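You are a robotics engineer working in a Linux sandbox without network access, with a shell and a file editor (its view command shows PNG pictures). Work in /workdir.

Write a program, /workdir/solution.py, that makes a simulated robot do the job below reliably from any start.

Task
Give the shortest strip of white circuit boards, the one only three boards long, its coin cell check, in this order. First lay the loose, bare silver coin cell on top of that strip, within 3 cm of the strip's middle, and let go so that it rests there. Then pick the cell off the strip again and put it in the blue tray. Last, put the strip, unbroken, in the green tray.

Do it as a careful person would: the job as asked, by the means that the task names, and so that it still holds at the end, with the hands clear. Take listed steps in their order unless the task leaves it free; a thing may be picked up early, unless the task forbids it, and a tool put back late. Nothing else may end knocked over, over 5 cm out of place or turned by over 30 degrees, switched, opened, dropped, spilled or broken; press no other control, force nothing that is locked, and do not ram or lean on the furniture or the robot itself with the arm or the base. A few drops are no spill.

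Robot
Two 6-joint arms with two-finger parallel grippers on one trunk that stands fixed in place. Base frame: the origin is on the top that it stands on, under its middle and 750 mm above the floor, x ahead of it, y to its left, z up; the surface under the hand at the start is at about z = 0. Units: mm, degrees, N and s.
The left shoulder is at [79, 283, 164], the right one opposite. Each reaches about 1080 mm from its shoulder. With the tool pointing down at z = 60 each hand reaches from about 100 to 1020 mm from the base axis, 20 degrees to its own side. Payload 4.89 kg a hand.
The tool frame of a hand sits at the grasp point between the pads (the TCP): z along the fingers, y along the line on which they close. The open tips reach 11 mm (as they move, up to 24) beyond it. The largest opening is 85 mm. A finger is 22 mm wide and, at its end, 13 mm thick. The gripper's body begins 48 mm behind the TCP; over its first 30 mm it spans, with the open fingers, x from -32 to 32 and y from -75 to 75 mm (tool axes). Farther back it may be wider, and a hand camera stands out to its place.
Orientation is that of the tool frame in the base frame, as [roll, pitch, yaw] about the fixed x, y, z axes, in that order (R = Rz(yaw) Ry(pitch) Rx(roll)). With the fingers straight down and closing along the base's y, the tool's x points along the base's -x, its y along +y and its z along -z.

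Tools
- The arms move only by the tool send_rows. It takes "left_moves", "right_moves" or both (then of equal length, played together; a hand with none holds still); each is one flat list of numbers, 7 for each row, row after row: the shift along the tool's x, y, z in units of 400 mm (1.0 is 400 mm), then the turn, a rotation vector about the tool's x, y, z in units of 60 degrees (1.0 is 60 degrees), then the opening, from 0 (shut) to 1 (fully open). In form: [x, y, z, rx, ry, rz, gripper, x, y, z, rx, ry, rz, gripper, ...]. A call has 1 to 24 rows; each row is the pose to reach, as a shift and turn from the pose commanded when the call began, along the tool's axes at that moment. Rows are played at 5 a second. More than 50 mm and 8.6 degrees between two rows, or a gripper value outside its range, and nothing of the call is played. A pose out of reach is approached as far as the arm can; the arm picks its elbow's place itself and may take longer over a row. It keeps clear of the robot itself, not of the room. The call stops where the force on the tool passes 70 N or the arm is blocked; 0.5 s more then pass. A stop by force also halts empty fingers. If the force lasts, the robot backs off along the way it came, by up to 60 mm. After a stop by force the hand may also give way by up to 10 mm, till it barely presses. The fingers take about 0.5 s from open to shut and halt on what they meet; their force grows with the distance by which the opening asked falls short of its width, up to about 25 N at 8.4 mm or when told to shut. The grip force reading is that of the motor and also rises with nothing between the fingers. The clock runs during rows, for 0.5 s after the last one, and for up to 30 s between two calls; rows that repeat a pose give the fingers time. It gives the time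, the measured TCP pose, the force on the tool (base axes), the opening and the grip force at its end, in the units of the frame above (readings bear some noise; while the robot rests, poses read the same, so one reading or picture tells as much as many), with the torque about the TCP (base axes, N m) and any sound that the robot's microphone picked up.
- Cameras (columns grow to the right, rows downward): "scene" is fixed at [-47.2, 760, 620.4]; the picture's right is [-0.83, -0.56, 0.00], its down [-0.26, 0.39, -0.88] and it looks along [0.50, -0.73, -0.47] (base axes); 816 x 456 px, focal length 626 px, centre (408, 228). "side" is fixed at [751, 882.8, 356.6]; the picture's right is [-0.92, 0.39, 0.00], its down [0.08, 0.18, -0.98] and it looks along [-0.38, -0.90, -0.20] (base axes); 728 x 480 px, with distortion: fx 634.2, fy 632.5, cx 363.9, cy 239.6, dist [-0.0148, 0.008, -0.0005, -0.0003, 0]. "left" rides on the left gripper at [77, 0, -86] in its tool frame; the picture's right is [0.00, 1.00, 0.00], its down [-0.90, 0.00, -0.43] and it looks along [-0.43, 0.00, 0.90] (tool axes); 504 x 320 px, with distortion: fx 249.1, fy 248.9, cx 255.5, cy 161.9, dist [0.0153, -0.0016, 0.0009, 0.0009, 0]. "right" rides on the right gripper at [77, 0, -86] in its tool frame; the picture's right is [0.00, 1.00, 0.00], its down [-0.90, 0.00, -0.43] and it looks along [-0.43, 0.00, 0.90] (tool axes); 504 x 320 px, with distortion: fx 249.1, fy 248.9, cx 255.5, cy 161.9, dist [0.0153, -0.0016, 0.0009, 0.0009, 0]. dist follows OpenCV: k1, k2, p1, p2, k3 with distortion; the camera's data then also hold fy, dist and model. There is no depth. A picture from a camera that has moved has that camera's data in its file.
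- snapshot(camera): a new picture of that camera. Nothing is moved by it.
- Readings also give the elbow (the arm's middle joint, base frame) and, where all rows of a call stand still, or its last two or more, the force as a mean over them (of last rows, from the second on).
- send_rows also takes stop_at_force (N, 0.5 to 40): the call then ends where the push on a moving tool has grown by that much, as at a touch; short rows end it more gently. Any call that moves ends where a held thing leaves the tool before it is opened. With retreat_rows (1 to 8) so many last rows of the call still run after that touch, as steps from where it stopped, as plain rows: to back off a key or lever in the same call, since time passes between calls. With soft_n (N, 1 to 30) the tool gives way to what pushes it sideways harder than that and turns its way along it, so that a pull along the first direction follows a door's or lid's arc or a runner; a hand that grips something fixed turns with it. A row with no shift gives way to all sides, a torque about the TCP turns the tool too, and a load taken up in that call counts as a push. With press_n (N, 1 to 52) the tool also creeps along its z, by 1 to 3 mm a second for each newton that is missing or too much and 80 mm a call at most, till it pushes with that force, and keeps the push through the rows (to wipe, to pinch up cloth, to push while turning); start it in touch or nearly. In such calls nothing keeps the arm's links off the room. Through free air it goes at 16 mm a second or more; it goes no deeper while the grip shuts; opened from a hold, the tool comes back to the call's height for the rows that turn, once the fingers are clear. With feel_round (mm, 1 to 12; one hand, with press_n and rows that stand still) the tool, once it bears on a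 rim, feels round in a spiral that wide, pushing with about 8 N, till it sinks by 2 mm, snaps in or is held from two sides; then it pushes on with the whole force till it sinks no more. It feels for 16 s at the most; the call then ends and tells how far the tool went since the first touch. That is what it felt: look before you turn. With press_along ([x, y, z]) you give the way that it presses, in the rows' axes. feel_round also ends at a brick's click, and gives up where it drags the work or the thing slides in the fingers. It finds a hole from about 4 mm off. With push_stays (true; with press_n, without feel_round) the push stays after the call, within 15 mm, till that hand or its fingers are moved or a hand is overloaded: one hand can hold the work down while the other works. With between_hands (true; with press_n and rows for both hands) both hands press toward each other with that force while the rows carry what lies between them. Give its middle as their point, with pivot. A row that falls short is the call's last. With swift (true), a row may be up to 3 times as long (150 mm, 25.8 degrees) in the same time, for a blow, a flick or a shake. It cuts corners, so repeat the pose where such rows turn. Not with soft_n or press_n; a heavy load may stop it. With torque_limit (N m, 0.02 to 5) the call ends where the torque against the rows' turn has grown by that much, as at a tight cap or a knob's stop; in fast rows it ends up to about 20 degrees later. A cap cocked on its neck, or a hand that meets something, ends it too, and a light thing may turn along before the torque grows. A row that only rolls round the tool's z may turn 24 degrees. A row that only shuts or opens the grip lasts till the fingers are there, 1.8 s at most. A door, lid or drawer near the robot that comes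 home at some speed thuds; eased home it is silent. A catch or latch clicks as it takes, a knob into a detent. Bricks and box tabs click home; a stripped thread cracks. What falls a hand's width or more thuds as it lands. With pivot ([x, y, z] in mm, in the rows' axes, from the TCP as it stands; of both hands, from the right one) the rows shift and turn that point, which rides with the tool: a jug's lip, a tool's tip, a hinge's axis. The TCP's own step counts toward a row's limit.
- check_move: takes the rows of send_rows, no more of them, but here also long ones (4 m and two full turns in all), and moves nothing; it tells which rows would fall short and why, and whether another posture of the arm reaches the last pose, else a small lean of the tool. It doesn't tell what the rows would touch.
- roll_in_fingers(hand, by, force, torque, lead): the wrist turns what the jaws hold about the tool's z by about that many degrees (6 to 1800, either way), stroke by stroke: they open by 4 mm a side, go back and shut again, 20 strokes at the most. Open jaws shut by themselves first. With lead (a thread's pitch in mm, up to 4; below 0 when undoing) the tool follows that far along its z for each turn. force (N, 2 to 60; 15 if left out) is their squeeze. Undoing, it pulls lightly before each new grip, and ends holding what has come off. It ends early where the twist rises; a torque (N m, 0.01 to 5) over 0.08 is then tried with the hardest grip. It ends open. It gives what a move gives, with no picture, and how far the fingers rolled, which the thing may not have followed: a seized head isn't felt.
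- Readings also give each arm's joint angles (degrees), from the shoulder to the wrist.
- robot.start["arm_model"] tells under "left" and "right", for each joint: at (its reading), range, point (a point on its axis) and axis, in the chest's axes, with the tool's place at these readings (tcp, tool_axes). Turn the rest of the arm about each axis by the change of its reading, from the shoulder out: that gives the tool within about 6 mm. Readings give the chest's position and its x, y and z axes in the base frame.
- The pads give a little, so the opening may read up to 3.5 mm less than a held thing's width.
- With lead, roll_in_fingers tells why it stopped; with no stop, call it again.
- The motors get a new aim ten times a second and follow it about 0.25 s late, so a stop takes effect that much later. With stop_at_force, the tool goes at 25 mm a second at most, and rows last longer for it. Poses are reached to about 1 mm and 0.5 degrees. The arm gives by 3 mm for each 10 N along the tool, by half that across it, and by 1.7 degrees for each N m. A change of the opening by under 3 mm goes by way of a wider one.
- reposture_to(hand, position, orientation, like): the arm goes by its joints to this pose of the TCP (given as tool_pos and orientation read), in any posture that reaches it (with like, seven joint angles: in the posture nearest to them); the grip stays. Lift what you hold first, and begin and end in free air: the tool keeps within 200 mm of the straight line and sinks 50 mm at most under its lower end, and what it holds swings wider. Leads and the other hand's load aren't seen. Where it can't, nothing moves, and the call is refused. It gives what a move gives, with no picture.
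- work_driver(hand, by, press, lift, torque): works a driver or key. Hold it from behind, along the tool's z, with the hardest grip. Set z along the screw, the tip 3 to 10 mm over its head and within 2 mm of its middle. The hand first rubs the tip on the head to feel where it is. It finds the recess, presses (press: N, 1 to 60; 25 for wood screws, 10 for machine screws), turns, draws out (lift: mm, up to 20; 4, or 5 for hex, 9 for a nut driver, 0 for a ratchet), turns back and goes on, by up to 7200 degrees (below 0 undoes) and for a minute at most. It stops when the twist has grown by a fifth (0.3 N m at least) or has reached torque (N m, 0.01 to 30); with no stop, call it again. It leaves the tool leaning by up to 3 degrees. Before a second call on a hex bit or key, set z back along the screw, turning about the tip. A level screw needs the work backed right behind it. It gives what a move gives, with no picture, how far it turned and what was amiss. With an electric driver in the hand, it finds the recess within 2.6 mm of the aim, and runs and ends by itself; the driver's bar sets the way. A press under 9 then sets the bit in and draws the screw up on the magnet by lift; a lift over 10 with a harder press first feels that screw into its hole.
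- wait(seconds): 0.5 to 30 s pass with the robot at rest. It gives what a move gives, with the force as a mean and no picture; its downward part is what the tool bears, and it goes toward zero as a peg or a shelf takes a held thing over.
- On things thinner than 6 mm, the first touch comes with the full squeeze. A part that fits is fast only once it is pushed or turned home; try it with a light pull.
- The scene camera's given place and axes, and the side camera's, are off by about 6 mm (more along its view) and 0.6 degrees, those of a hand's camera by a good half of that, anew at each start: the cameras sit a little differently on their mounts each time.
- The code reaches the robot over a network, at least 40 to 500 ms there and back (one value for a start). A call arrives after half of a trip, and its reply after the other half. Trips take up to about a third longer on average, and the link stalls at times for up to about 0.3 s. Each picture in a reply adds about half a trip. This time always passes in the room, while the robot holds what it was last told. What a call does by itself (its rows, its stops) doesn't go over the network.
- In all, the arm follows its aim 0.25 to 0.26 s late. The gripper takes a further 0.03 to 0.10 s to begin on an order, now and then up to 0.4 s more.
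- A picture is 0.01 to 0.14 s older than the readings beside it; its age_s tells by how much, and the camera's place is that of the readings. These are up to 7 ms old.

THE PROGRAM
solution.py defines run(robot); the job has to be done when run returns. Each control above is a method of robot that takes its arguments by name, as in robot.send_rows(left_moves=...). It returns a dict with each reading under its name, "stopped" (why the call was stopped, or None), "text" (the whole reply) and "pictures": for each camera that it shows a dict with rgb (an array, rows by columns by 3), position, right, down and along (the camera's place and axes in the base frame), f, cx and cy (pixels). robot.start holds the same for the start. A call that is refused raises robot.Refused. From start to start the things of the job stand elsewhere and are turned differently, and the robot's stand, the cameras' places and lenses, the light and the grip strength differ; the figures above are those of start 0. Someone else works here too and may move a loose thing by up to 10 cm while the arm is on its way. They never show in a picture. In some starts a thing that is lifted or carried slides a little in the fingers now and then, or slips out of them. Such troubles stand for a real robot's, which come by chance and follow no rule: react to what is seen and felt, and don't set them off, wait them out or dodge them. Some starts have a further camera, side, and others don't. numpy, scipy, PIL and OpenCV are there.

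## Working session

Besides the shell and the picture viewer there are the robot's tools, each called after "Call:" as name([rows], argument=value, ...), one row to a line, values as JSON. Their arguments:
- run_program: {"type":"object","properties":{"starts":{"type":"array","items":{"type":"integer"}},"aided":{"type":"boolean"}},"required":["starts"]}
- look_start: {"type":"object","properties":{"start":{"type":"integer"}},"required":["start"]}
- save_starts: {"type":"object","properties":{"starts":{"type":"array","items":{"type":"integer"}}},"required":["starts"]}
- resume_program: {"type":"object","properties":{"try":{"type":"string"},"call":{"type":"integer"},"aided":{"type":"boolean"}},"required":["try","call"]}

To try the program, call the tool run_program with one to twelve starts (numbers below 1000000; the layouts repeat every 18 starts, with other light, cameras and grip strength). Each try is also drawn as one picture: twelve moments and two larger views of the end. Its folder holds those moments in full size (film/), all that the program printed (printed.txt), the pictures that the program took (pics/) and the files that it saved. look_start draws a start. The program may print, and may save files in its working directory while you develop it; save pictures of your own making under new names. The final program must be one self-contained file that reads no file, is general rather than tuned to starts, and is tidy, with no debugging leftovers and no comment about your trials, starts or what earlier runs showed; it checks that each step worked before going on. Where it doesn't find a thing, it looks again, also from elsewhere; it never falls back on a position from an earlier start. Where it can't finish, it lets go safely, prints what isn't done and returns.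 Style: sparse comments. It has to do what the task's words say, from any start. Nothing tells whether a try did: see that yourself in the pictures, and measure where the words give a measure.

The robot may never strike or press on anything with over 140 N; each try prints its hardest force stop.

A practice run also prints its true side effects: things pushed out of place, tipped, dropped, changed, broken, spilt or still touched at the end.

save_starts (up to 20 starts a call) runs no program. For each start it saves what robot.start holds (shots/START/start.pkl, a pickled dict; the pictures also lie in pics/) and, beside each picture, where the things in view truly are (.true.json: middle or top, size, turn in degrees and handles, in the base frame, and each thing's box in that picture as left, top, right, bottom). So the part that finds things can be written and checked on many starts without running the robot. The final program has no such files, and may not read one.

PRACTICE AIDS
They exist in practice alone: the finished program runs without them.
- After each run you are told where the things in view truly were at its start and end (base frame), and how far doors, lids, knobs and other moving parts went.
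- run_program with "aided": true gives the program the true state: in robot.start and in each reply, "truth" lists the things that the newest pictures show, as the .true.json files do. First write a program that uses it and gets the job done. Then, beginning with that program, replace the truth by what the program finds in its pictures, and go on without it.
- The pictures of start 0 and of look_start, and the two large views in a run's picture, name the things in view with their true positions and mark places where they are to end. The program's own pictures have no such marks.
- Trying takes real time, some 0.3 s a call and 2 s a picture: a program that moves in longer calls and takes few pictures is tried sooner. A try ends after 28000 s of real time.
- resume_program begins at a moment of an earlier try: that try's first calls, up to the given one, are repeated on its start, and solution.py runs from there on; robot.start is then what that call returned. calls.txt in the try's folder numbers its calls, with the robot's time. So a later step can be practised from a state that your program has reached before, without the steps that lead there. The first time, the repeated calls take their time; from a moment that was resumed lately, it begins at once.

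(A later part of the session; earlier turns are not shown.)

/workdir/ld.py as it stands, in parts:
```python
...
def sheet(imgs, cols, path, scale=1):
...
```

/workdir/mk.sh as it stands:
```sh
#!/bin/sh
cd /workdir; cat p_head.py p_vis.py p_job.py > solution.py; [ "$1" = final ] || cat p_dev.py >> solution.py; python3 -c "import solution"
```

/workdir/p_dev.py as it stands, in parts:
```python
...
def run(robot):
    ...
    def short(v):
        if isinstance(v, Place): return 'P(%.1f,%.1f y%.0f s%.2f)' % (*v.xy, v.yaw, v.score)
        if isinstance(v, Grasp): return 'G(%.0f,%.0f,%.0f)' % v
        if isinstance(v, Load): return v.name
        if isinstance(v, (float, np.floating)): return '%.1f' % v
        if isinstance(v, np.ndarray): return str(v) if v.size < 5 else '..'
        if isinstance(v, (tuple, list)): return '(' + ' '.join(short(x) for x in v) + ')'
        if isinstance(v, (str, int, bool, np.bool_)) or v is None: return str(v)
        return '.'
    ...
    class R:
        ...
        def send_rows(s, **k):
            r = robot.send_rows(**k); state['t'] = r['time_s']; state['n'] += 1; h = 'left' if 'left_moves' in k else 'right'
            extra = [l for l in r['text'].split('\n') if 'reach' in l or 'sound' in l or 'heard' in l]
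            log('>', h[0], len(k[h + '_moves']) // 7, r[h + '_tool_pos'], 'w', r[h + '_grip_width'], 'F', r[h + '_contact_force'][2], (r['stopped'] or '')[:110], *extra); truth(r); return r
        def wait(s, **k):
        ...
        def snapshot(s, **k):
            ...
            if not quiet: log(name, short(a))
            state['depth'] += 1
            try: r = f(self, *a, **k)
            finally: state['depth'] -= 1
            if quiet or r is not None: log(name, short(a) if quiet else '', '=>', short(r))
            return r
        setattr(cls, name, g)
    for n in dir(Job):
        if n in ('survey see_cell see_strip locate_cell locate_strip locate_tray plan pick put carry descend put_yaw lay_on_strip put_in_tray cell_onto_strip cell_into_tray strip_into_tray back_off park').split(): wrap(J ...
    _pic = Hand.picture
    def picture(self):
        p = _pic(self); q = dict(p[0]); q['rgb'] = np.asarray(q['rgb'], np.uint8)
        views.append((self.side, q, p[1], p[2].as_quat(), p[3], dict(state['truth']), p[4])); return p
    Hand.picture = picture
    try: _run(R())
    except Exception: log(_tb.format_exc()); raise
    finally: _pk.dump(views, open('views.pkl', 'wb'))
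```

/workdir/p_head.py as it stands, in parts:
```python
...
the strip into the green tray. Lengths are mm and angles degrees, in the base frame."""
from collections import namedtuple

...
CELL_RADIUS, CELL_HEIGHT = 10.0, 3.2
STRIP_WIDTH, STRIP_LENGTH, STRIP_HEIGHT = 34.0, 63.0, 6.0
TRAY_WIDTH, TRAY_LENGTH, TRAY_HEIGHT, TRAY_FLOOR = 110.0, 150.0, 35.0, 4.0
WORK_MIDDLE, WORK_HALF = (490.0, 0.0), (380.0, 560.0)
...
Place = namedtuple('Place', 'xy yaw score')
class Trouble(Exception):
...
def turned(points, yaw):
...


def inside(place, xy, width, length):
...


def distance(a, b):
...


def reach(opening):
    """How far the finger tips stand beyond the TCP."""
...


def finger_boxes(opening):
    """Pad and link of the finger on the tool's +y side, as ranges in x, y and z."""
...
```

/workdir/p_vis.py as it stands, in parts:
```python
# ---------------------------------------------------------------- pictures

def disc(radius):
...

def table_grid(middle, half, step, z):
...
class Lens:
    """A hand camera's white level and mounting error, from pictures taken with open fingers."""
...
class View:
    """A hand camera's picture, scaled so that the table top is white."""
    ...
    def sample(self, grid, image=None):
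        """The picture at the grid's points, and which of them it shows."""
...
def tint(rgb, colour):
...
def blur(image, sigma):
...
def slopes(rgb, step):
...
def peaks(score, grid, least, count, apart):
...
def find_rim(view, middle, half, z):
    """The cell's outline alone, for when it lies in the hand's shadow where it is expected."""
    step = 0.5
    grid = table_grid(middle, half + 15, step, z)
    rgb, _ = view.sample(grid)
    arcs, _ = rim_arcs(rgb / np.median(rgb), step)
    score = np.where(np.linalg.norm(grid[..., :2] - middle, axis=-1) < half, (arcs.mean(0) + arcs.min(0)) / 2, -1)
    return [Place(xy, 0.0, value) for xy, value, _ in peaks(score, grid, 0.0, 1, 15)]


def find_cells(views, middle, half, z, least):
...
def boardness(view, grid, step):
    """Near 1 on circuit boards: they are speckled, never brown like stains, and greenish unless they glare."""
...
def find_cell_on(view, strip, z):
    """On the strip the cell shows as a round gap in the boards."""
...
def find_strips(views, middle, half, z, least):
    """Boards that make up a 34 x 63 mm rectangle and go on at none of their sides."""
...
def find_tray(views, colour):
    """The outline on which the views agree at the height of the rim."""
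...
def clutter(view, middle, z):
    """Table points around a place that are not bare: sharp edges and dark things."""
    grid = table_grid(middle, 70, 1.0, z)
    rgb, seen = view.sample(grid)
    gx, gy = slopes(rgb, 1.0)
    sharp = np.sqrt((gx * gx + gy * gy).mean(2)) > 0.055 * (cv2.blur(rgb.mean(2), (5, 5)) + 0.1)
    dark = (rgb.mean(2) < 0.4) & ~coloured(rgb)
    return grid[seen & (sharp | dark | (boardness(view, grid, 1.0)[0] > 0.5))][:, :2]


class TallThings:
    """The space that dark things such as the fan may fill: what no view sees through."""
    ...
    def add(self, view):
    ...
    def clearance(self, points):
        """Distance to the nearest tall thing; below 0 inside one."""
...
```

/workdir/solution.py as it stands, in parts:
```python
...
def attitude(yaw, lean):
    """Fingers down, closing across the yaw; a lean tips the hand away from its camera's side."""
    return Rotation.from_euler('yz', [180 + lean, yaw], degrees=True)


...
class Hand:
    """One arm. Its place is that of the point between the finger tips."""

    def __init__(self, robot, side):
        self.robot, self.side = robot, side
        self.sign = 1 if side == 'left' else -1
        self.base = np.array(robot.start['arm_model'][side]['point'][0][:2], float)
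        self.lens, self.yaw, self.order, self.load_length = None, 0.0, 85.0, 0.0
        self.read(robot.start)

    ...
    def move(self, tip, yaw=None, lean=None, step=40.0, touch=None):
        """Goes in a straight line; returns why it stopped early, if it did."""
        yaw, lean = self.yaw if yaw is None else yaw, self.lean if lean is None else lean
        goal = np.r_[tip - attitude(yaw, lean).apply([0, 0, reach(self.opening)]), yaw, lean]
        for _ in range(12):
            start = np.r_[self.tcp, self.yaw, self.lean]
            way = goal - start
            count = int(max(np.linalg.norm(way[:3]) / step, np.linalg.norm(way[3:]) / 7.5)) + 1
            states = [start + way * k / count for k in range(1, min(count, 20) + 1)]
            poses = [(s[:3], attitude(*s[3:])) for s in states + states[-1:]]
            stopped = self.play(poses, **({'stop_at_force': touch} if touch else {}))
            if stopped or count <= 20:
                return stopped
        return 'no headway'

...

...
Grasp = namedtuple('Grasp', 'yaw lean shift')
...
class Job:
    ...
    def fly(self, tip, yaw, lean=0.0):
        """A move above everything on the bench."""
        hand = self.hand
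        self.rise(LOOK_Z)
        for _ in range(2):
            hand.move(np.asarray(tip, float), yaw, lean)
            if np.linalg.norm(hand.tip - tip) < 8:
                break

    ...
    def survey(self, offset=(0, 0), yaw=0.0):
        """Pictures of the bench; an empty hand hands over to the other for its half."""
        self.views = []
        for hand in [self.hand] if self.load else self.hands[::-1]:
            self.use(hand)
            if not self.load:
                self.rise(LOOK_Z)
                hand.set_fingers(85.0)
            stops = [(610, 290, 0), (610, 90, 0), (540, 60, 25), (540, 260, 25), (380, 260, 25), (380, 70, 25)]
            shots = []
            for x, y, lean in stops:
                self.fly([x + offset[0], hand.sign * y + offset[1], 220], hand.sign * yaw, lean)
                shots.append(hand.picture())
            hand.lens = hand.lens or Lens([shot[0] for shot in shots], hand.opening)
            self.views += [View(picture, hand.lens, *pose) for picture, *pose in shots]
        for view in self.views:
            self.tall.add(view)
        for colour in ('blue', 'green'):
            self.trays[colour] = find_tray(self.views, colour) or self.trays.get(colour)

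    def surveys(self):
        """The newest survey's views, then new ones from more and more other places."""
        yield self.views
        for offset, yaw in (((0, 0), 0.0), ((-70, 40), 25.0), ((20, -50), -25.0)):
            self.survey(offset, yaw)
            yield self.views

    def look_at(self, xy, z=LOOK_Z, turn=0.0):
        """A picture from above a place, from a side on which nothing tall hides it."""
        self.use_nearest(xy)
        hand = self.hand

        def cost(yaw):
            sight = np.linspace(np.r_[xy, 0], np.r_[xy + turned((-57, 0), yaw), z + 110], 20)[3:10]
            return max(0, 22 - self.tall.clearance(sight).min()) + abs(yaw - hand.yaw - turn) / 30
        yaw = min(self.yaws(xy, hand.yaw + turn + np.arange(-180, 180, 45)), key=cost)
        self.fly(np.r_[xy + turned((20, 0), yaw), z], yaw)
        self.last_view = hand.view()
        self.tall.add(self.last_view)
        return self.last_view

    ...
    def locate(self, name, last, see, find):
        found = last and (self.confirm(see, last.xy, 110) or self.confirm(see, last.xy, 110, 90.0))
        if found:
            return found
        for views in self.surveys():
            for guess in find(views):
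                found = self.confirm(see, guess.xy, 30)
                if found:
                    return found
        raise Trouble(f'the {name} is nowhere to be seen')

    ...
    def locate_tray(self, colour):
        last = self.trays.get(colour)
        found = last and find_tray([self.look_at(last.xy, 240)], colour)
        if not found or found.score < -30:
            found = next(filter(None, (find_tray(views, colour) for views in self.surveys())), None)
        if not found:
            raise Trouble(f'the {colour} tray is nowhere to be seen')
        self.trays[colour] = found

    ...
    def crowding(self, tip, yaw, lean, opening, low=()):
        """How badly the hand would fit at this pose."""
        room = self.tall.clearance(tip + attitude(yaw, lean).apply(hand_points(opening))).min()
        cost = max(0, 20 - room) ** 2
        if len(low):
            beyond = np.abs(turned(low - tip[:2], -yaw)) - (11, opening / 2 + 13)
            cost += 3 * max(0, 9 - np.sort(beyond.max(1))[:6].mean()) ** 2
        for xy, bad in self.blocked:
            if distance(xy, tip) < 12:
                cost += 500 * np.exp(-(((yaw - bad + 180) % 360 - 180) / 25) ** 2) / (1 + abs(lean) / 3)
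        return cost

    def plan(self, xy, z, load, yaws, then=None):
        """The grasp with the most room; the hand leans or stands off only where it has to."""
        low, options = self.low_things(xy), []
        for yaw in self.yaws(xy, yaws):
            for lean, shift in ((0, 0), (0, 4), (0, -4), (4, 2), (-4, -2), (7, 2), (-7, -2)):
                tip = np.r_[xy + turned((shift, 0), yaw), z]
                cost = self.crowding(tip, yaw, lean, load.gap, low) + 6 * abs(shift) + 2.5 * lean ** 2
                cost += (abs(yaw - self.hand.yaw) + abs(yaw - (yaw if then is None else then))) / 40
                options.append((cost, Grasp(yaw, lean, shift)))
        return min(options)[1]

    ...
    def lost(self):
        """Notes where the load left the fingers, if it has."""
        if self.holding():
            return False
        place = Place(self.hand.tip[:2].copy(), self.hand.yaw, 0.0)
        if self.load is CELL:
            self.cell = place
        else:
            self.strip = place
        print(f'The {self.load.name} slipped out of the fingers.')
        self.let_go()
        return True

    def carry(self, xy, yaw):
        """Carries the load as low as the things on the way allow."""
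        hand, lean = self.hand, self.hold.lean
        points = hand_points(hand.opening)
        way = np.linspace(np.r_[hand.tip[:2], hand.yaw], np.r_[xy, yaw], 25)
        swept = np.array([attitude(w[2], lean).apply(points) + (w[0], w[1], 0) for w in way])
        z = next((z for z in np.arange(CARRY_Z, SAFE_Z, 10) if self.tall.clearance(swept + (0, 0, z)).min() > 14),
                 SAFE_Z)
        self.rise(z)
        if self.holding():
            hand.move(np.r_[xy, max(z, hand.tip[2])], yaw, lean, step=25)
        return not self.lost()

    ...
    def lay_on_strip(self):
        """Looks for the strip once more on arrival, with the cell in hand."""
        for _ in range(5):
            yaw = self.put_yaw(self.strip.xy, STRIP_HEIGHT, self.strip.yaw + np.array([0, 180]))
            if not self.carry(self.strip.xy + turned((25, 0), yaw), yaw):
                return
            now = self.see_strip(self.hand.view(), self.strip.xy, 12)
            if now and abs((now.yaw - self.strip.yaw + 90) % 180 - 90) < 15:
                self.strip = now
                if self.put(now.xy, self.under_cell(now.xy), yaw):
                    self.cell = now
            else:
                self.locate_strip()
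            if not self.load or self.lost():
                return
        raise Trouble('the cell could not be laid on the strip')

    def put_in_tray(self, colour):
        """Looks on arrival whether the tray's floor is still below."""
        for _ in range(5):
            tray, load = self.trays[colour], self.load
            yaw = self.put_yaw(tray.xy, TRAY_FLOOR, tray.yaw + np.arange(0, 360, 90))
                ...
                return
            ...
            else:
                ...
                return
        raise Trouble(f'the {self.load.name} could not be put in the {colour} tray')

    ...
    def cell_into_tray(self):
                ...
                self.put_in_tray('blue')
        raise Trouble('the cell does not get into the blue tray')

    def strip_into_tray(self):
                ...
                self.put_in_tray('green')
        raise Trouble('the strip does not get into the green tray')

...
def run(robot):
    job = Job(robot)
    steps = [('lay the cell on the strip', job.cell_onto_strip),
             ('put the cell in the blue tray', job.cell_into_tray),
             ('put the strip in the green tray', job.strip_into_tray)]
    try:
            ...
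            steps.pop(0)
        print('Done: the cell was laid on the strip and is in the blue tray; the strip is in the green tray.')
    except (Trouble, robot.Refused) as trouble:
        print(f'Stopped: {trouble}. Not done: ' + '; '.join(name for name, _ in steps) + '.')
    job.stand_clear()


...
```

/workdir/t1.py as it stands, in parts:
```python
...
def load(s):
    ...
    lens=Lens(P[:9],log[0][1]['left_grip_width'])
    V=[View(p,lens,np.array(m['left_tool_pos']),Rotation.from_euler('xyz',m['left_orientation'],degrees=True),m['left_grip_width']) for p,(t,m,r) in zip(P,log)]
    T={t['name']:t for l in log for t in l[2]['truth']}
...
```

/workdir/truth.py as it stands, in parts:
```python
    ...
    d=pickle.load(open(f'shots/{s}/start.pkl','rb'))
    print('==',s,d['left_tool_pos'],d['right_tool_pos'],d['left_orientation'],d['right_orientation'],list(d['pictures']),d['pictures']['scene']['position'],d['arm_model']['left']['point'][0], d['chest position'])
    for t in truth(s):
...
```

```bash
cd /workdir; python3 - <<'E'
s=open('p_vis.py').read()
s=s.replace("(arcs.mean(0) + arcs.min(0)) / 2, -1)\n    return [Place(xy, 0.0, value) for xy, value, _ in peaks(score, grid, 0.0, 1, 15)]","(arcs.mean(0) + arcs.min(0)) / 2, -1)\n    return [Place(xy, 0.0, value) for xy, value, _ in peaks(score, grid, 0.33, 1, 15)]")
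s=s.replace("peaks(score, grid, 0.0, 1, 15)","peaks(score, grid, 0.5, 1, 15)")
open('p_vis.py','w').write(s)
E
cat > p_job.py <<'E'
# ---------------------------------------------------------------- arms

def attitude(yaw, lean):
    """Fingers down, closing across the yaw; a lean tips the hand away from its camera's side."""
    return Rotation.from_euler('yz', [180 + lean, yaw], degrees=True)


def hand_points(opening):
    """Points on the fingers, body, camera and collar, from the middle between the tips, in tool axes."""
    boxes = finger_boxes(opening) + [((-18, 18), (0, max(56, opening / 2 + 33)), (-85, -42)),
                                     ((-32, 32), (0, 38), (-85, -48)), ((40, 100), (0, 15), (-125, -82))]
    points = [point for box in boxes for point in
              product(*[np.linspace(*span, 2 + int(np.ptp(span) / 18)) for span in box])]
    points += [(52 * np.cos(a), 52 * np.sin(a), z) for a in np.linspace(0, np.pi, 13) for z in (-83, -100)]
    points = np.array(points) - (0, 0, reach(opening))
    return np.vstack([points, points * (1, -1, 1)])


class Hand:
    """One arm. Its place is that of the point between the finger tips."""

    def __init__(self, robot, side):
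        self.robot, self.side = robot, side
        self.sign = 1 if side == 'left' else -1
        self.base = np.array(robot.start['arm_model'][side]['point'][0][:2], float)
        self.lens, self.yaw, self.order, self.load_length = None, 0.0, 85.0, 0.0
        self.read(robot.start)

    def read(self, reply):
        self.tcp = np.array(reply[self.side + '_tool_pos'], float)
        self.turn = Rotation.from_euler('xyz', reply[self.side + '_orientation'], degrees=True)
        self.opening = float(reply[self.side + '_grip_width'])
        self.tip = self.tcp + self.turn.apply([0, 0, reach(self.opening)])
        closing, along = self.turn.apply([[0, 1, 0], [0, 0, 1]])
        self.yaw += (np.degrees(np.arctan2(-closing[0], closing[1])) - self.yaw + 180) % 360 - 180
        self.lean = float(np.degrees(np.arcsin(-turned(along[:2], -self.yaw)[0])))
        return reply.get('stopped')

    def yaws(self, xy, yaws):
        """Those of the yaws, give or take a full turn, that the wrist reaches at this place."""
        way = np.asarray(xy)[:2] - self.base
        middle = np.degrees(np.arctan2(way[1], way[0]) + self.sign * np.arcsin(133 / max(np.hypot(*way), 200)))
        return [yaw + k for yaw in yaws for k in (-360, 0, 360) if abs(yaw + k - middle) <= 165]

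    def play(self, rows, **options):
        moves = [float(value) for row in rows for value in row]
        return self.read(self.robot.send_rows(**{self.side + '_moves': moves}, **options))

    def move(self, tip, yaw=None, lean=None, step=40.0, touch=None):
        """Goes in a straight line; returns why it stopped early, if it did."""
        yaw, lean = self.yaw if yaw is None else yaw, self.lean if lean is None else lean
        goal = np.r_[tip - attitude(yaw, lean).apply([0, 0, reach(self.opening)]), yaw, lean]
        for _ in range(12):
            start, back = np.r_[self.tcp, self.yaw, self.lean], self.turn.inv()
            way = goal - start
            count = int(max(np.linalg.norm(way[:3]) / step, np.linalg.norm(way[3:]) / 7.5)) + 1
            poses = [start + way * k / count for k in range(1, min(count, 20) + 1)]
            rows = [[*back.apply(pose[:3] - self.tcp) / 400,
                     *(back * attitude(*pose[3:])).as_rotvec(degrees=True) / 60, self.order / 85] for pose in poses]
            stopped = self.play(rows + rows[-1:], **({'stop_at_force': touch} if touch else {}))
            if stopped or count <= 20:
                return stopped
        return 'no headway'

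    def set_fingers(self, opening, steps=1):
        ramp = [*np.linspace(self.order, opening, steps + 1)[1:], opening, opening]
        self.order = opening
        self.play([[0] * 6 + [width / 85] for width in ramp])

    def picture(self):
        picture = self.robot.snapshot(camera=self.side)['pictures'][self.side]
        return picture, self.tcp, self.turn, self.opening, self.load_length

    def view(self):
        picture, *pose = self.picture()
        return View(picture, self.lens, *pose)


# ---------------------------------------------------------------- the job

Load = namedtuple('Load', 'name width length gap')
Grasp = namedtuple('Grasp', 'yaw lean shift')
CELL = Load('cell', 2 * CELL_RADIUS, 2 * CELL_RADIUS, 33.0)
STRIP = Load('strip', STRIP_WIDTH, STRIP_LENGTH, 50.0)
LOOK_Z, SAFE_Z, CARRY_Z, HOVER, TOUCH, SQUEEZE = 150.0, 160.0, 55.0, 22.0, 3.0, 7.5
# Lean, shift along the pads and their cost. A leaning hand grips with the pads' low corners.
STANCES = [(0, 0, 0), (0, 4, 20), (0, -4, 20), (0, 7.5, 60), (0, -7.5, 60), (15, -8, 260), (-15, 8, 260)]


def best(places):
    return max(places, key=lambda place: place.score, default=None)


class Job:
    def __init__(self, robot):
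        self.hands = [Hand(robot, 'left'), Hand(robot, 'right')]
        self.hand, self.load, self.hold = self.hands[0], None, None
        self.tall = TallThings()
        self.cell, self.strip, self.trays = None, None, {}
        self.views, self.last_view, self.blocked = [], None, []

    # -- getting about

    def rise(self, z):
        if self.hand.tip[2] < z - 5:
            self.hand.move(np.r_[self.hand.tip[:2], z], step=25)

    def fly(self, tip, yaw, lean=0.0):
        """A move above everything on the bench."""
        self.rise(LOOK_Z)
        for _ in range(2):
            self.hand.move(np.asarray(tip, float), yaw, lean)
            if np.linalg.norm(self.hand.tip - tip) < 8:
                break

    def use(self, hand):
        if hand is not self.hand:
            self.fly([*(self.hand.base + (380, 60 * self.hand.sign)), 280], 0.0)
            self.hand = hand

    def use_nearest(self, *places):
        def stretch(hand):
            return max(distance(hand.base, xy) for xy in places)
        if not self.load and stretch(self.hand) > 810:
            self.use(min(self.hands, key=stretch))

    # -- looking

    def survey(self, offset=(0, 0), yaw=0.0):
        """Pictures of the bench; an empty hand hands over to the other for its half."""
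        self.views = []
        for hand in [self.hand] if self.load else self.hands[::-1]:
            self.use(hand)
            if not self.load and hand.order < 85:
                self.rise(LOOK_Z)
                hand.set_fingers(85.0)
            stops = [(610, 290, 0), (610, 90, 0), (540, 60, 25), (540, 260, 25), (380, 260, 25), (380, 70, 25)]
            shots = []
            for x, y, lean in stops:
                self.fly([x + offset[0], hand.sign * y + offset[1], 220], hand.sign * yaw, lean)
                shots.append(hand.picture())
            hand.lens = hand.lens or Lens([shot[0] for shot in shots], hand.opening)
            self.views += [View(picture, hand.lens, *pose) for picture, *pose in shots]
        for view in self.views:
            self.tall.add(view)
        for colour in ('blue', 'green'):
            self.trays[colour] = find_tray(self.views, colour) or self.trays.get(colour)

    def surveys(self):
        """The newest survey's views, then new ones from more and more other places."""
        yield self.views
        for offset, yaw in (((0, 0), 0.0), ((-70, 40), 25.0), ((20, -50), -25.0)):
            self.survey(offset, yaw)
            yield self.views

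    def look_at(self, xy, z=LOOK_Z, wanted=0.0):
        """A picture from above a place, from a side on which nothing tall hides it."""
        self.use_nearest(xy)

        def cost(yaw):
            sight = np.linspace(np.r_[xy, 0], np.r_[xy + turned((-57, 0), yaw), z + 110], 20)[3:10]
            return max(0, 22 - self.tall.clearance(sight).min()) + abs(yaw - wanted) / 15
        yaw = min(self.hand.yaws(xy, np.arange(-180, 180, 45)), key=cost)
        self.fly(np.r_[xy + turned((20, 0), yaw), z], yaw)
        self.last_view = self.hand.view()
        self.tall.add(self.last_view)
        return self.last_view

    def floor_at(self, xy):
        trays = filter(None, self.trays.values())
        return TRAY_FLOOR if any(inside(tray, xy, TRAY_WIDTH, TRAY_LENGTH) for tray in trays) else 0.0

    def on_strip(self, xy):
        return self.strip is not None and inside(self.strip, xy, STRIP_WIDTH, STRIP_LENGTH)

    def under_cell(self, xy):
        return self.floor_at(xy) + (STRIP_HEIGHT if self.on_strip(xy) else 0.0)

    def see_cell(self, view, xy, half):
        z = self.under_cell(xy) + CELL_HEIGHT
        found = find_rim(view, xy, half, z) if half < CELL_RADIUS else find_cells([view], xy, half, z, 0.28)
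        found += [cell for cell in find_cell_on(view, self.strip, self.under_cell(self.strip.xy) + CELL_HEIGHT)
                  if distance(cell.xy, xy) < half]
        return best(found)

    def see_strip(self, view, xy, half):
        return best(find_strips([view], xy, half, self.floor_at(xy) + STRIP_HEIGHT, 0.4 if half < 15 else 0.5))

    def confirm(self, see, xy, half):
        """Looks at a place, if need be from two sides, until the thing is seen well in the middle."""
        sides = [0.0, -90.0 * self.hand.sign]
        for _ in range(4):
            found = see(self.look_at(xy, wanted=sides[0]), xy, half)
            if found and distance(found.xy, xy) < 15:
                return found
            if found:
                xy = found.xy
            elif len(sides) > 1:
                sides.pop(0)
            else:
                break
        return None

    def locate(self, name, last, see, find):
        found = last and self.confirm(see, last.xy, 110)
        if found:
            return found
        for views in self.surveys():
            for guess in find(views):
                found = self.confirm(see, guess.xy, 110 if guess.score > 0.5 else 30)
                if found:
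                    return found
        raise Trouble(f'the {name} is nowhere to be seen')

    def locate_cell(self):
        self.cell = self.locate('cell', self.cell, self.see_cell,
                                lambda views: find_cells(views, WORK_MIDDLE, WORK_HALF, CELL_HEIGHT, 0.3)[:3])

    def locate_strip(self):
        self.strip = self.locate('strip', self.strip, self.see_strip,
                                 lambda views: find_strips(views, WORK_MIDDLE, WORK_HALF, STRIP_HEIGHT, 0.35)[:2])

    def locate_tray(self, colour):
        found = self.trays.get(colour)
        for _ in range(2):
            found = found and find_tray([self.look_at(found.xy, 240)], colour)
            if found and found.score > -30:
                break
        else:
            found = next(filter(None, (find_tray(views, colour) for views in self.surveys())), None)
        if not found:
            raise Trouble(f'the {colour} tray is nowhere to be seen')
        self.trays[colour] = found

    # -- choosing how to come down

    def low_things(self, xy):
        points = [clutter(self.last_view, xy, self.floor_at(xy) + 3)]
        grid = table_grid(xy, 70, 2.0, 0)[..., :2]
        for tray in filter(None, self.trays.values()):
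            points.append(grid[inside(tray, grid, TRAY_WIDTH, TRAY_LENGTH)
                               & ~inside(tray, grid, TRAY_WIDTH - 14, TRAY_LENGTH - 14)])
        points = np.vstack(points)
        if self.on_strip(xy):
            return points[~inside(self.strip, points, STRIP_WIDTH + 12, STRIP_LENGTH + 12)]
        return points[np.linalg.norm(points - xy, axis=1) > CELL_RADIUS + 5]

    def crowding(self, tip, yaw, lean, opening, low=()):
        """How badly the hand would fit at this pose."""
        room = self.tall.clearance(tip + attitude(yaw, lean).apply(hand_points(opening))).min()
        cost = max(0, 20 - room) ** 2
        if len(low):
            beyond = np.abs(turned(low - tip[:2], -yaw)) - (11, opening / 2 + 13)
            cost += 3 * max(0, 9 - np.sort(beyond.max(1))[:6].mean()) ** 2
        for xy, grasp in self.blocked:
            if distance(xy, tip) < 15 and grasp.lean == lean:
                cost += 400 * np.exp(-(((yaw - grasp.yaw + 180) % 360 - 180) / 25) ** 2)
        return cost

    def plan(self, xy, z, load, yaws):
        """The grasp with the most room; the hand leans or stands off only where it has to."""
        low, options = self.low_things(xy), []
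        for yaw, (lean, shift, cost) in product(self.hand.yaws(xy, yaws), STANCES):
            tip = np.r_[xy + turned((shift, 0), yaw), z + 11 * abs(np.sin(np.radians(lean)))]
            cost += self.crowding(tip, yaw, lean, load.gap, low) + abs(yaw) / 30
            options.append((cost, Grasp(yaw, lean, shift)))
        return min(options)[1]

    # -- taking and putting

    def holding(self):
        return abs(self.hand.opening - self.load.width) < 4

    def descend(self, xy, z, grasp):
        """Feels its way down till the fingers' lowest edge is at z; returns if it touched, and the height."""
        hand = self.hand
        corner = 11 * abs(np.sin(np.radians(grasp.lean)))
        tip = np.r_[xy + turned((grasp.shift, 0), grasp.yaw), z + corner]
        far = np.linalg.norm(tip - hand.tip) > 30
        stopped = hand.move(tip, grasp.yaw, grasp.lean, step=5.0 if far else 2.0, touch=TOUCH)
        return bool(stopped), hand.tip[2] - corner

    def back_off(self, xy, grasp):
        self.blocked.append((xy, grasp))
        self.rise(LOOK_Z)
        return False

    def pick(self, load, place, floor, grasp, see):
        hand = self.hand
        self.fly(np.r_[place.xy + turned((grasp.shift, 0), grasp.yaw), LOOK_Z], grasp.yaw, grasp.lean)
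        hand.set_fingers(load.gap)
        if self.descend(place.xy, floor + (HOVER if load is CELL else CARRY_Z), grasp)[0]:
            return self.back_off(place.xy, grasp)
        now = see(hand.view(), place.xy, 8)
        if not now or distance(now.xy, place.xy) > 6:
            return self.back_off(place.xy, grasp)
        if self.descend(now.xy, floor + 10, grasp)[0]:
            return self.back_off(place.xy, grasp)
        z = self.descend(now.xy, floor - 2.5, grasp)[1]
        if z > floor + 2.5:
            return self.back_off(place.xy, grasp)
        # The tips come down as they shut. The thin cell needs them to stay on the surface.
        if load is STRIP:
            self.descend(now.xy, z + reach(load.width) - reach(load.gap), grasp)
        hand.set_fingers(load.width - SQUEEZE, steps=7)
        self.load, self.hold, hand.load_length = load, grasp, load.length
        if self.holding():
            hand.move(hand.tip + (0, 0, 12), step=4.0)
        if self.holding():
            return True
        self.let_go()
        return False

    def let_go(self):
        self.hand.set_fingers(self.load.gap, steps=3)
        self.load, self.hand.load_length = None, 0.0
        self.hand.move(self.hand.tip + (0, 0, 15), step=5.0)
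        self.rise(LOOK_Z)

    def lost(self):
        """Notes where the load left the fingers, if it has."""
        if self.holding():
            return False
        print(f'The {self.load.name} slipped out of the fingers.')
        setattr(self, self.load.name, Place(self.hand.tip[:2].copy(), self.hand.yaw + 90, 0.0))
        self.let_go()
        return True

    def carry(self, xy, yaw):
        """Carries the load as low as the things on the way allow."""
        hand, lean = self.hand, self.hold.lean
        points = hand_points(hand.opening)
        way = np.linspace(np.r_[hand.tip[:2], hand.yaw], np.r_[xy, yaw], 25)
        swept = np.array([attitude(w[2], lean).apply(points) + (w[0], w[1], 0) for w in way])
        z = next((z for z in np.arange(CARRY_Z, SAFE_Z, 10) if self.tall.clearance(swept + (0, 0, z)).min() > 14),
                 SAFE_Z)
        self.rise(z)
        if self.holding():
            hand.move(np.r_[xy, max(z, hand.tip[2])], yaw, lean, step=25)
        return not self.lost()

    def put(self, xy, floor, yaw):
        """Lets go only once the load bears on something at the height expected."""
        grasp = self.hold._replace(yaw=yaw)
        if not self.carry(xy + turned((grasp.shift, 0), yaw), yaw):
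            return False
        touched, z = self.descend(xy, floor + 10, grasp)
        if not touched and self.holding():
            touched, z = self.descend(xy, floor - 2.5, grasp)
        if self.lost():
            return False
        if touched and z < floor + 4 + self.load.length / 4:
            self.let_go()
            return True
        if touched:
            self.blocked.append((xy, grasp))
        self.rise(CARRY_Z)
        return False

    def put_yaw(self, xy, z, yaws):
        def cost(yaw):
            tip = np.r_[xy + turned((self.hold.shift, 0), yaw), z]
            return abs(yaw - self.hand.yaw) / 15 + self.crowding(tip, yaw, self.hold.lean, self.load.gap)
        return min(self.hand.yaws(xy, yaws), key=cost)

    def pick_cell(self, bound_for):
        xy = self.cell.xy
        self.use_nearest(xy, bound_for)
        floor = self.under_cell(xy)
        yaws = self.strip.yaw + (np.array([0, 180]) if self.on_strip(xy) else np.arange(0, 360, 10))
        return self.pick(CELL, self.cell, floor, self.plan(xy, floor, CELL, yaws), self.see_cell)

    def pick_strip(self, bound_for):
        xy = self.strip.xy
        self.use_nearest(xy, bound_for)
        floor = self.floor_at(xy)
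        grasp = self.plan(xy, floor, STRIP, self.strip.yaw + np.array([-90, 90]))
        return self.pick(STRIP, self.strip, floor, grasp, self.see_strip)

    def lay_on_strip(self):
        """Looks for the strip once more on arrival, with the cell in hand."""
        for _ in range(5):
            yaw = self.put_yaw(self.strip.xy, STRIP_HEIGHT, self.strip.yaw + np.array([0, 180]))
            if not self.carry(self.strip.xy + turned((25, 0), yaw), yaw):
                return False
            now = self.see_strip(self.hand.view(), self.strip.xy, 12)
            if now and distance(now.xy, self.strip.xy) < 8 and abs((now.yaw - self.strip.yaw + 90) % 180 - 90) < 15:
                if self.put(now.xy, self.under_cell(now.xy), yaw):
                    self.cell = self.strip = now
                    return True
            else:
                self.locate_strip()
            if not self.load or self.lost():
                return False
        raise Trouble('the cell could not be laid on the strip')

    def put_in_tray(self, colour):
        """Looks on arrival whether the tray's floor is still below."""
        for _ in range(5):
            tray, load = self.trays[colour], self.load
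            yaw = self.put_yaw(tray.xy, TRAY_FLOOR, tray.yaw + np.arange(0, 360, 90))
            if not self.carry(tray.xy + turned((20, 0), yaw), yaw):
                return
            grid = table_grid(tray.xy, 80, 3.0, 20)
            rgb, seen = self.hand.view().sample(grid)
            seen &= inside(tray, grid[..., :2], TRAY_WIDTH - 16, TRAY_LENGTH - 16)
            if seen.sum() > 100 and tint(rgb, colour)[seen].mean() > 0.85:
                if self.put(tray.xy, TRAY_FLOOR, yaw):
                    setattr(self, load.name, Place(tray.xy, yaw + 90, 0.0))
            else:
                self.locate_tray(colour)
            if not self.load or self.lost():
                return
        raise Trouble(f'the {self.load.name} could not be put in the {colour} tray')

    # -- the three steps, each repeated until a picture shows it done

    def in_tray(self, place, colour):
        if distance(place.xy, self.trays[colour].xy) < 100:
            view = self.last_view
            self.locate_tray(colour)
            self.last_view = view
        return inside(self.trays[colour], place.xy, TRAY_WIDTH - 10, TRAY_LENGTH - 10)

    def cell_onto_strip(self):
        laid = False
        for attempts_left in range(TRIES, -1, -1):
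            self.locate_strip()
            self.locate_cell()
            if laid and inside(self.strip, self.cell.xy, STRIP_WIDTH - 8, 44):
                return
            laid = attempts_left and self.pick_cell(self.strip.xy) and self.lay_on_strip()
        raise Trouble('the cell does not get onto the strip')

    def cell_into_tray(self):
        for _ in range(TRIES):
            if self.pick_cell(self.trays['blue'].xy):
                self.put_in_tray('blue')
            if distance(self.cell.xy, self.strip.xy) < 60:
                self.locate_strip()
            self.locate_cell()
            if self.in_tray(self.cell, 'blue'):
                return
        raise Trouble('the cell does not get into the blue tray')

    def strip_into_tray(self):
        self.locate_strip()
        for _ in range(TRIES):
            if self.pick_strip(self.trays['green'].xy):
                self.put_in_tray('green')
            self.locate_strip()
            if self.in_tray(self.strip, 'green'):
                return
        raise Trouble('the strip does not get into the green tray')

    def prepare(self):
        self.survey()
        for colour in ('blue', 'green'):
            if not self.trays[colour]:
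                self.locate_tray(colour)

    def stand_clear(self):
        if self.load:
            self.hand.move(np.r_[self.hand.tip[:2], 0.0], step=5.0, touch=TOUCH)
            self.let_go()
        self.rise(SAFE_Z + 40)


def run(robot):
    job = Job(robot)
    steps = [('lay the cell on the strip', job.cell_onto_strip),
             ('put the cell in the blue tray', job.cell_into_tray),
             ('put the strip in the green tray', job.strip_into_tray)]
    try:
        job.prepare()
        while steps:
            steps[0][1]()
            steps.pop(0)
        print('Done: the cell was laid on the strip and is in the blue tray; the strip is in the green tray.')
    except (Trouble, robot.Refused) as trouble:
        print(f'Stopped: {trouble}. Not done: ' + '; '.join(name for name, _ in steps) + '.')
    job.stand_clear()
E
sed -i 's/^from collections import namedtuple/from collections import namedtuple\nfrom itertools import product/' p_head.py
sed -i 's/^# Lean, shift along/TRIES = 10\n# Lean, shift along/' p_job.py
sed -i "s/'G(%.0f,%.0f,%.0f)' % v/'G(%.0f,%.0f,%.0f)' % tuple(v)/; s/back_off park/back_off use in_tray/" p_dev.py
./mk.sh; python3 - <<'E'
from ld import *
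class Rb: start=pickle.load(open('shots/0/start.pkl','rb'))
for s in (0,1,2,3,4,6):
    raw, views, lens = load(f'008_start{s}')
    j=S.Job(Rb)
    for v in views[:14]: j.tall.add(v)
    j.last_view=views[13]
    c=np.array(raw[13][5]['coin cell'][0][:2]); j.strip=S.Place(np.array(raw[13][5]['shortest circuit board strip'][0][:2]),9,1)
    for col in ('blue','green'): j.trays[col]=S.find_tray(views[:12],col)
    g=j.plan(c,0,S.CELL,9+np.arange(0,360,10))
    tip=np.r_[c+S.turned((g.shift,0),g.yaw),0]
    print(s,g,j.crowding(tip,g.yaw,g.lean,33),j.crowding(tip,g.yaw,g.lean,33,j.low_things(c)))
E
```

```text
0 Grasp(yaw=np.int64(-11), lean=0, shift=-4) 31.858073987803316 40.617936346064454
1 Grasp(yaw=np.int64(-131), lean=-15, shift=8) 174.222398827958 187.56482408001636
2 Grasp(yaw=np.int64(19), lean=0, shift=0) 0 273.8356715215059
3 Grasp(yaw=np.int64(-171), lean=0, shift=-7.5) 53.39920555907177 53.39920555907177
4 Grasp(yaw=np.int64(69), lean=0, shift=-4) 95.22313127970259 524.3984163025677
6 Grasp(yaw=np.int64(-181), lean=0, shift=-4) 14.616427595399447 14.616427595399447
```

```bash
cd /workdir; python3 - <<'E'
s=open('p_vis.py').read()
s=s.replace('''    return grid[seen & (sharp | dark | (boardness(view, grid, 1.0)[0] > 0.5))][:, :2]''','''    boards = cv2.erode(boardness(view, grid, 1.0)[0], disc(3)) > 0.5
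    return grid[seen & (sharp | dark | boards)][:, :2]''')
open('p_vis.py','w').write(s)
E
./mk.sh; cat > t9.py <<'E'
from ld import *
class Rb: start=pickle.load(open('shots/0/start.pkl','rb'))
ims=[]
for run in sys.argv[1:]:
    raw, views, lens = load(run)
    j=S.Job(Rb)
    for v in views[:14]: j.tall.add(v)
    j.last_view=views[13]
    c=np.array(raw[13][5]['coin cell'][0][:2]); j.strip=S.Place(np.array(raw[13][5]['shortest circuit board strip'][0][:2]),9,1)
    for col in ('blue','green'): j.trays[col]=S.find_tray(views[:12],col)
    g=j.plan(c,0,S.CELL,9+np.arange(0,360,10))
    tip=np.r_[c+S.turned((g.shift,0),g.yaw),11*abs(np.sin(np.radians(g.lean)))]
    fan=j.strip.xy+(-147,28)
    P=tip+S.attitude(g.yaw,g.lean).apply(S.hand_points(33))
    q=np.c_[np.abs(S.turned(P[:,:2]-fan,-2))-(19,60),P[:,2]-120]
    print(run,tuple(map(float,g)),'crowd %.0f low %.0f'%(j.crowding(tip,g.yaw,g.lean,33),j.crowding(tip,g.yaw,g.lean,33,j.low_things(c))),'true fan room %.1f'%np.linalg.norm(np.maximum(q,0),axis=1).min())
    G=S.table_grid(c,70,.5,3); im=np.clip(views[13].sample(G)[0]*200,0,255).astype(np.uint8)
    for p in j.low_things(c):
        u=((p-c+70)*2).astype(int); cv2.circle(im,(int(u[1]),int(u[0])),0,(255,0,0),-1)
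    for k in (-1,1):
        b=(tip[:2]+S.turned([(-11,k*16.5),(11,k*16.5),(11,k*29.5),(-11,k*29.5)],g.yaw)-c+70)*2
        cv2.polylines(im,[b[:,::-1].astype(np.int32)],True,(0,0,255),1)
    ims.append(im)
sheet(ims,6,'v/a.png',1)
E
python3 t9.py 008_start0 008_start1 008_start2 008_start3 008_start4 008_start6
```

```text
008_start0 (-11.0, 0.0, -4.0) crowd 32 low 41 true fan room 17.3
008_start1 (-131.0, -15.0, 8.0) crowd 174 low 175 true fan room 6.4
008_start2 (-1.0, 0.0, 4.0) crowd 0 low 197 true fan room 23.4
008_start3 (-171.0, 0.0, -7.5) crowd 53 low 53 true fan room 12.1
008_start4 (79.0, 0.0, -4.0) crowd 71 low 397 true fan room 147.8
008_start6 (-181.0, 0.0, -4.0) crowd 15 low 15 true fan room 20.9
```

View /workdir/v/a.png

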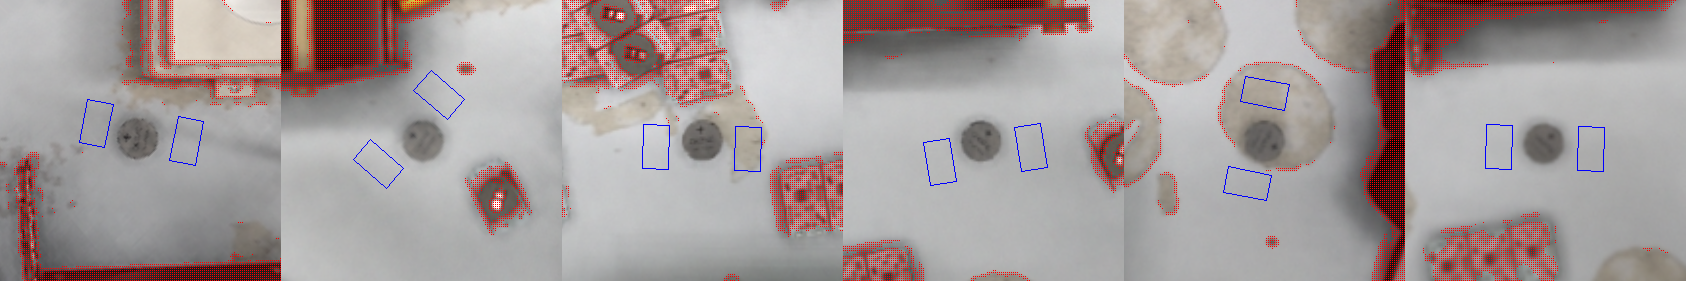

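```bash
cd /workdir; python3 - <<'E'
s=open('p_vis.py').read()
s=s.replace('''    gx, gy = slopes(rgb, 1.0)
    sharp = np.sqrt((gx * gx + gy * gy).mean(2)) > 0.055 * (cv2.blur(rgb.mean(2), (5, 5)) + 0.1)
''','''    red = rgb[..., 0].copy()
    sharp = np.hypot(*slopes(red, 1.0)) > 0.06 * (blur(red, 1.5) + 0.1)
''').replace('"""Table points around a place that are not bare: sharp edges and dark things."""','"""Table points around a place that are not bare. Edges are judged in red, where stains are faint."""')
open('p_vis.py','w').write(s)
E
sed -i 's/(15, -8, 260), (-15, 8, 260)/(18, -8.5, 280), (-18, 8.5, 280)/' p_job.py; ./mk.sh; python3 t9.py 008_start0 008_start1 008_start2 008_start3 008_start4 008_start6
```

```text
008_start0 (-11.0, 0.0, -4.0) crowd 32 low 32 true fan room 17.3
008_start1 (-141.0, -18.0, 8.5) crowd 70 low 82 true fan room 9.9
008_start2 (19.0, 0.0, 4.0) crowd 0 low 7 true fan room 55.1
008_start3 (-171.0, 0.0, -7.5) crowd 53 low 53 true fan room 12.1
008_start4 (79.0, 0.0, -4.0) crowd 71 low 203 true fan room 147.8
008_start6 (-181.0, 0.0, -4.0) crowd 15 low 15 true fan room 20.9
```

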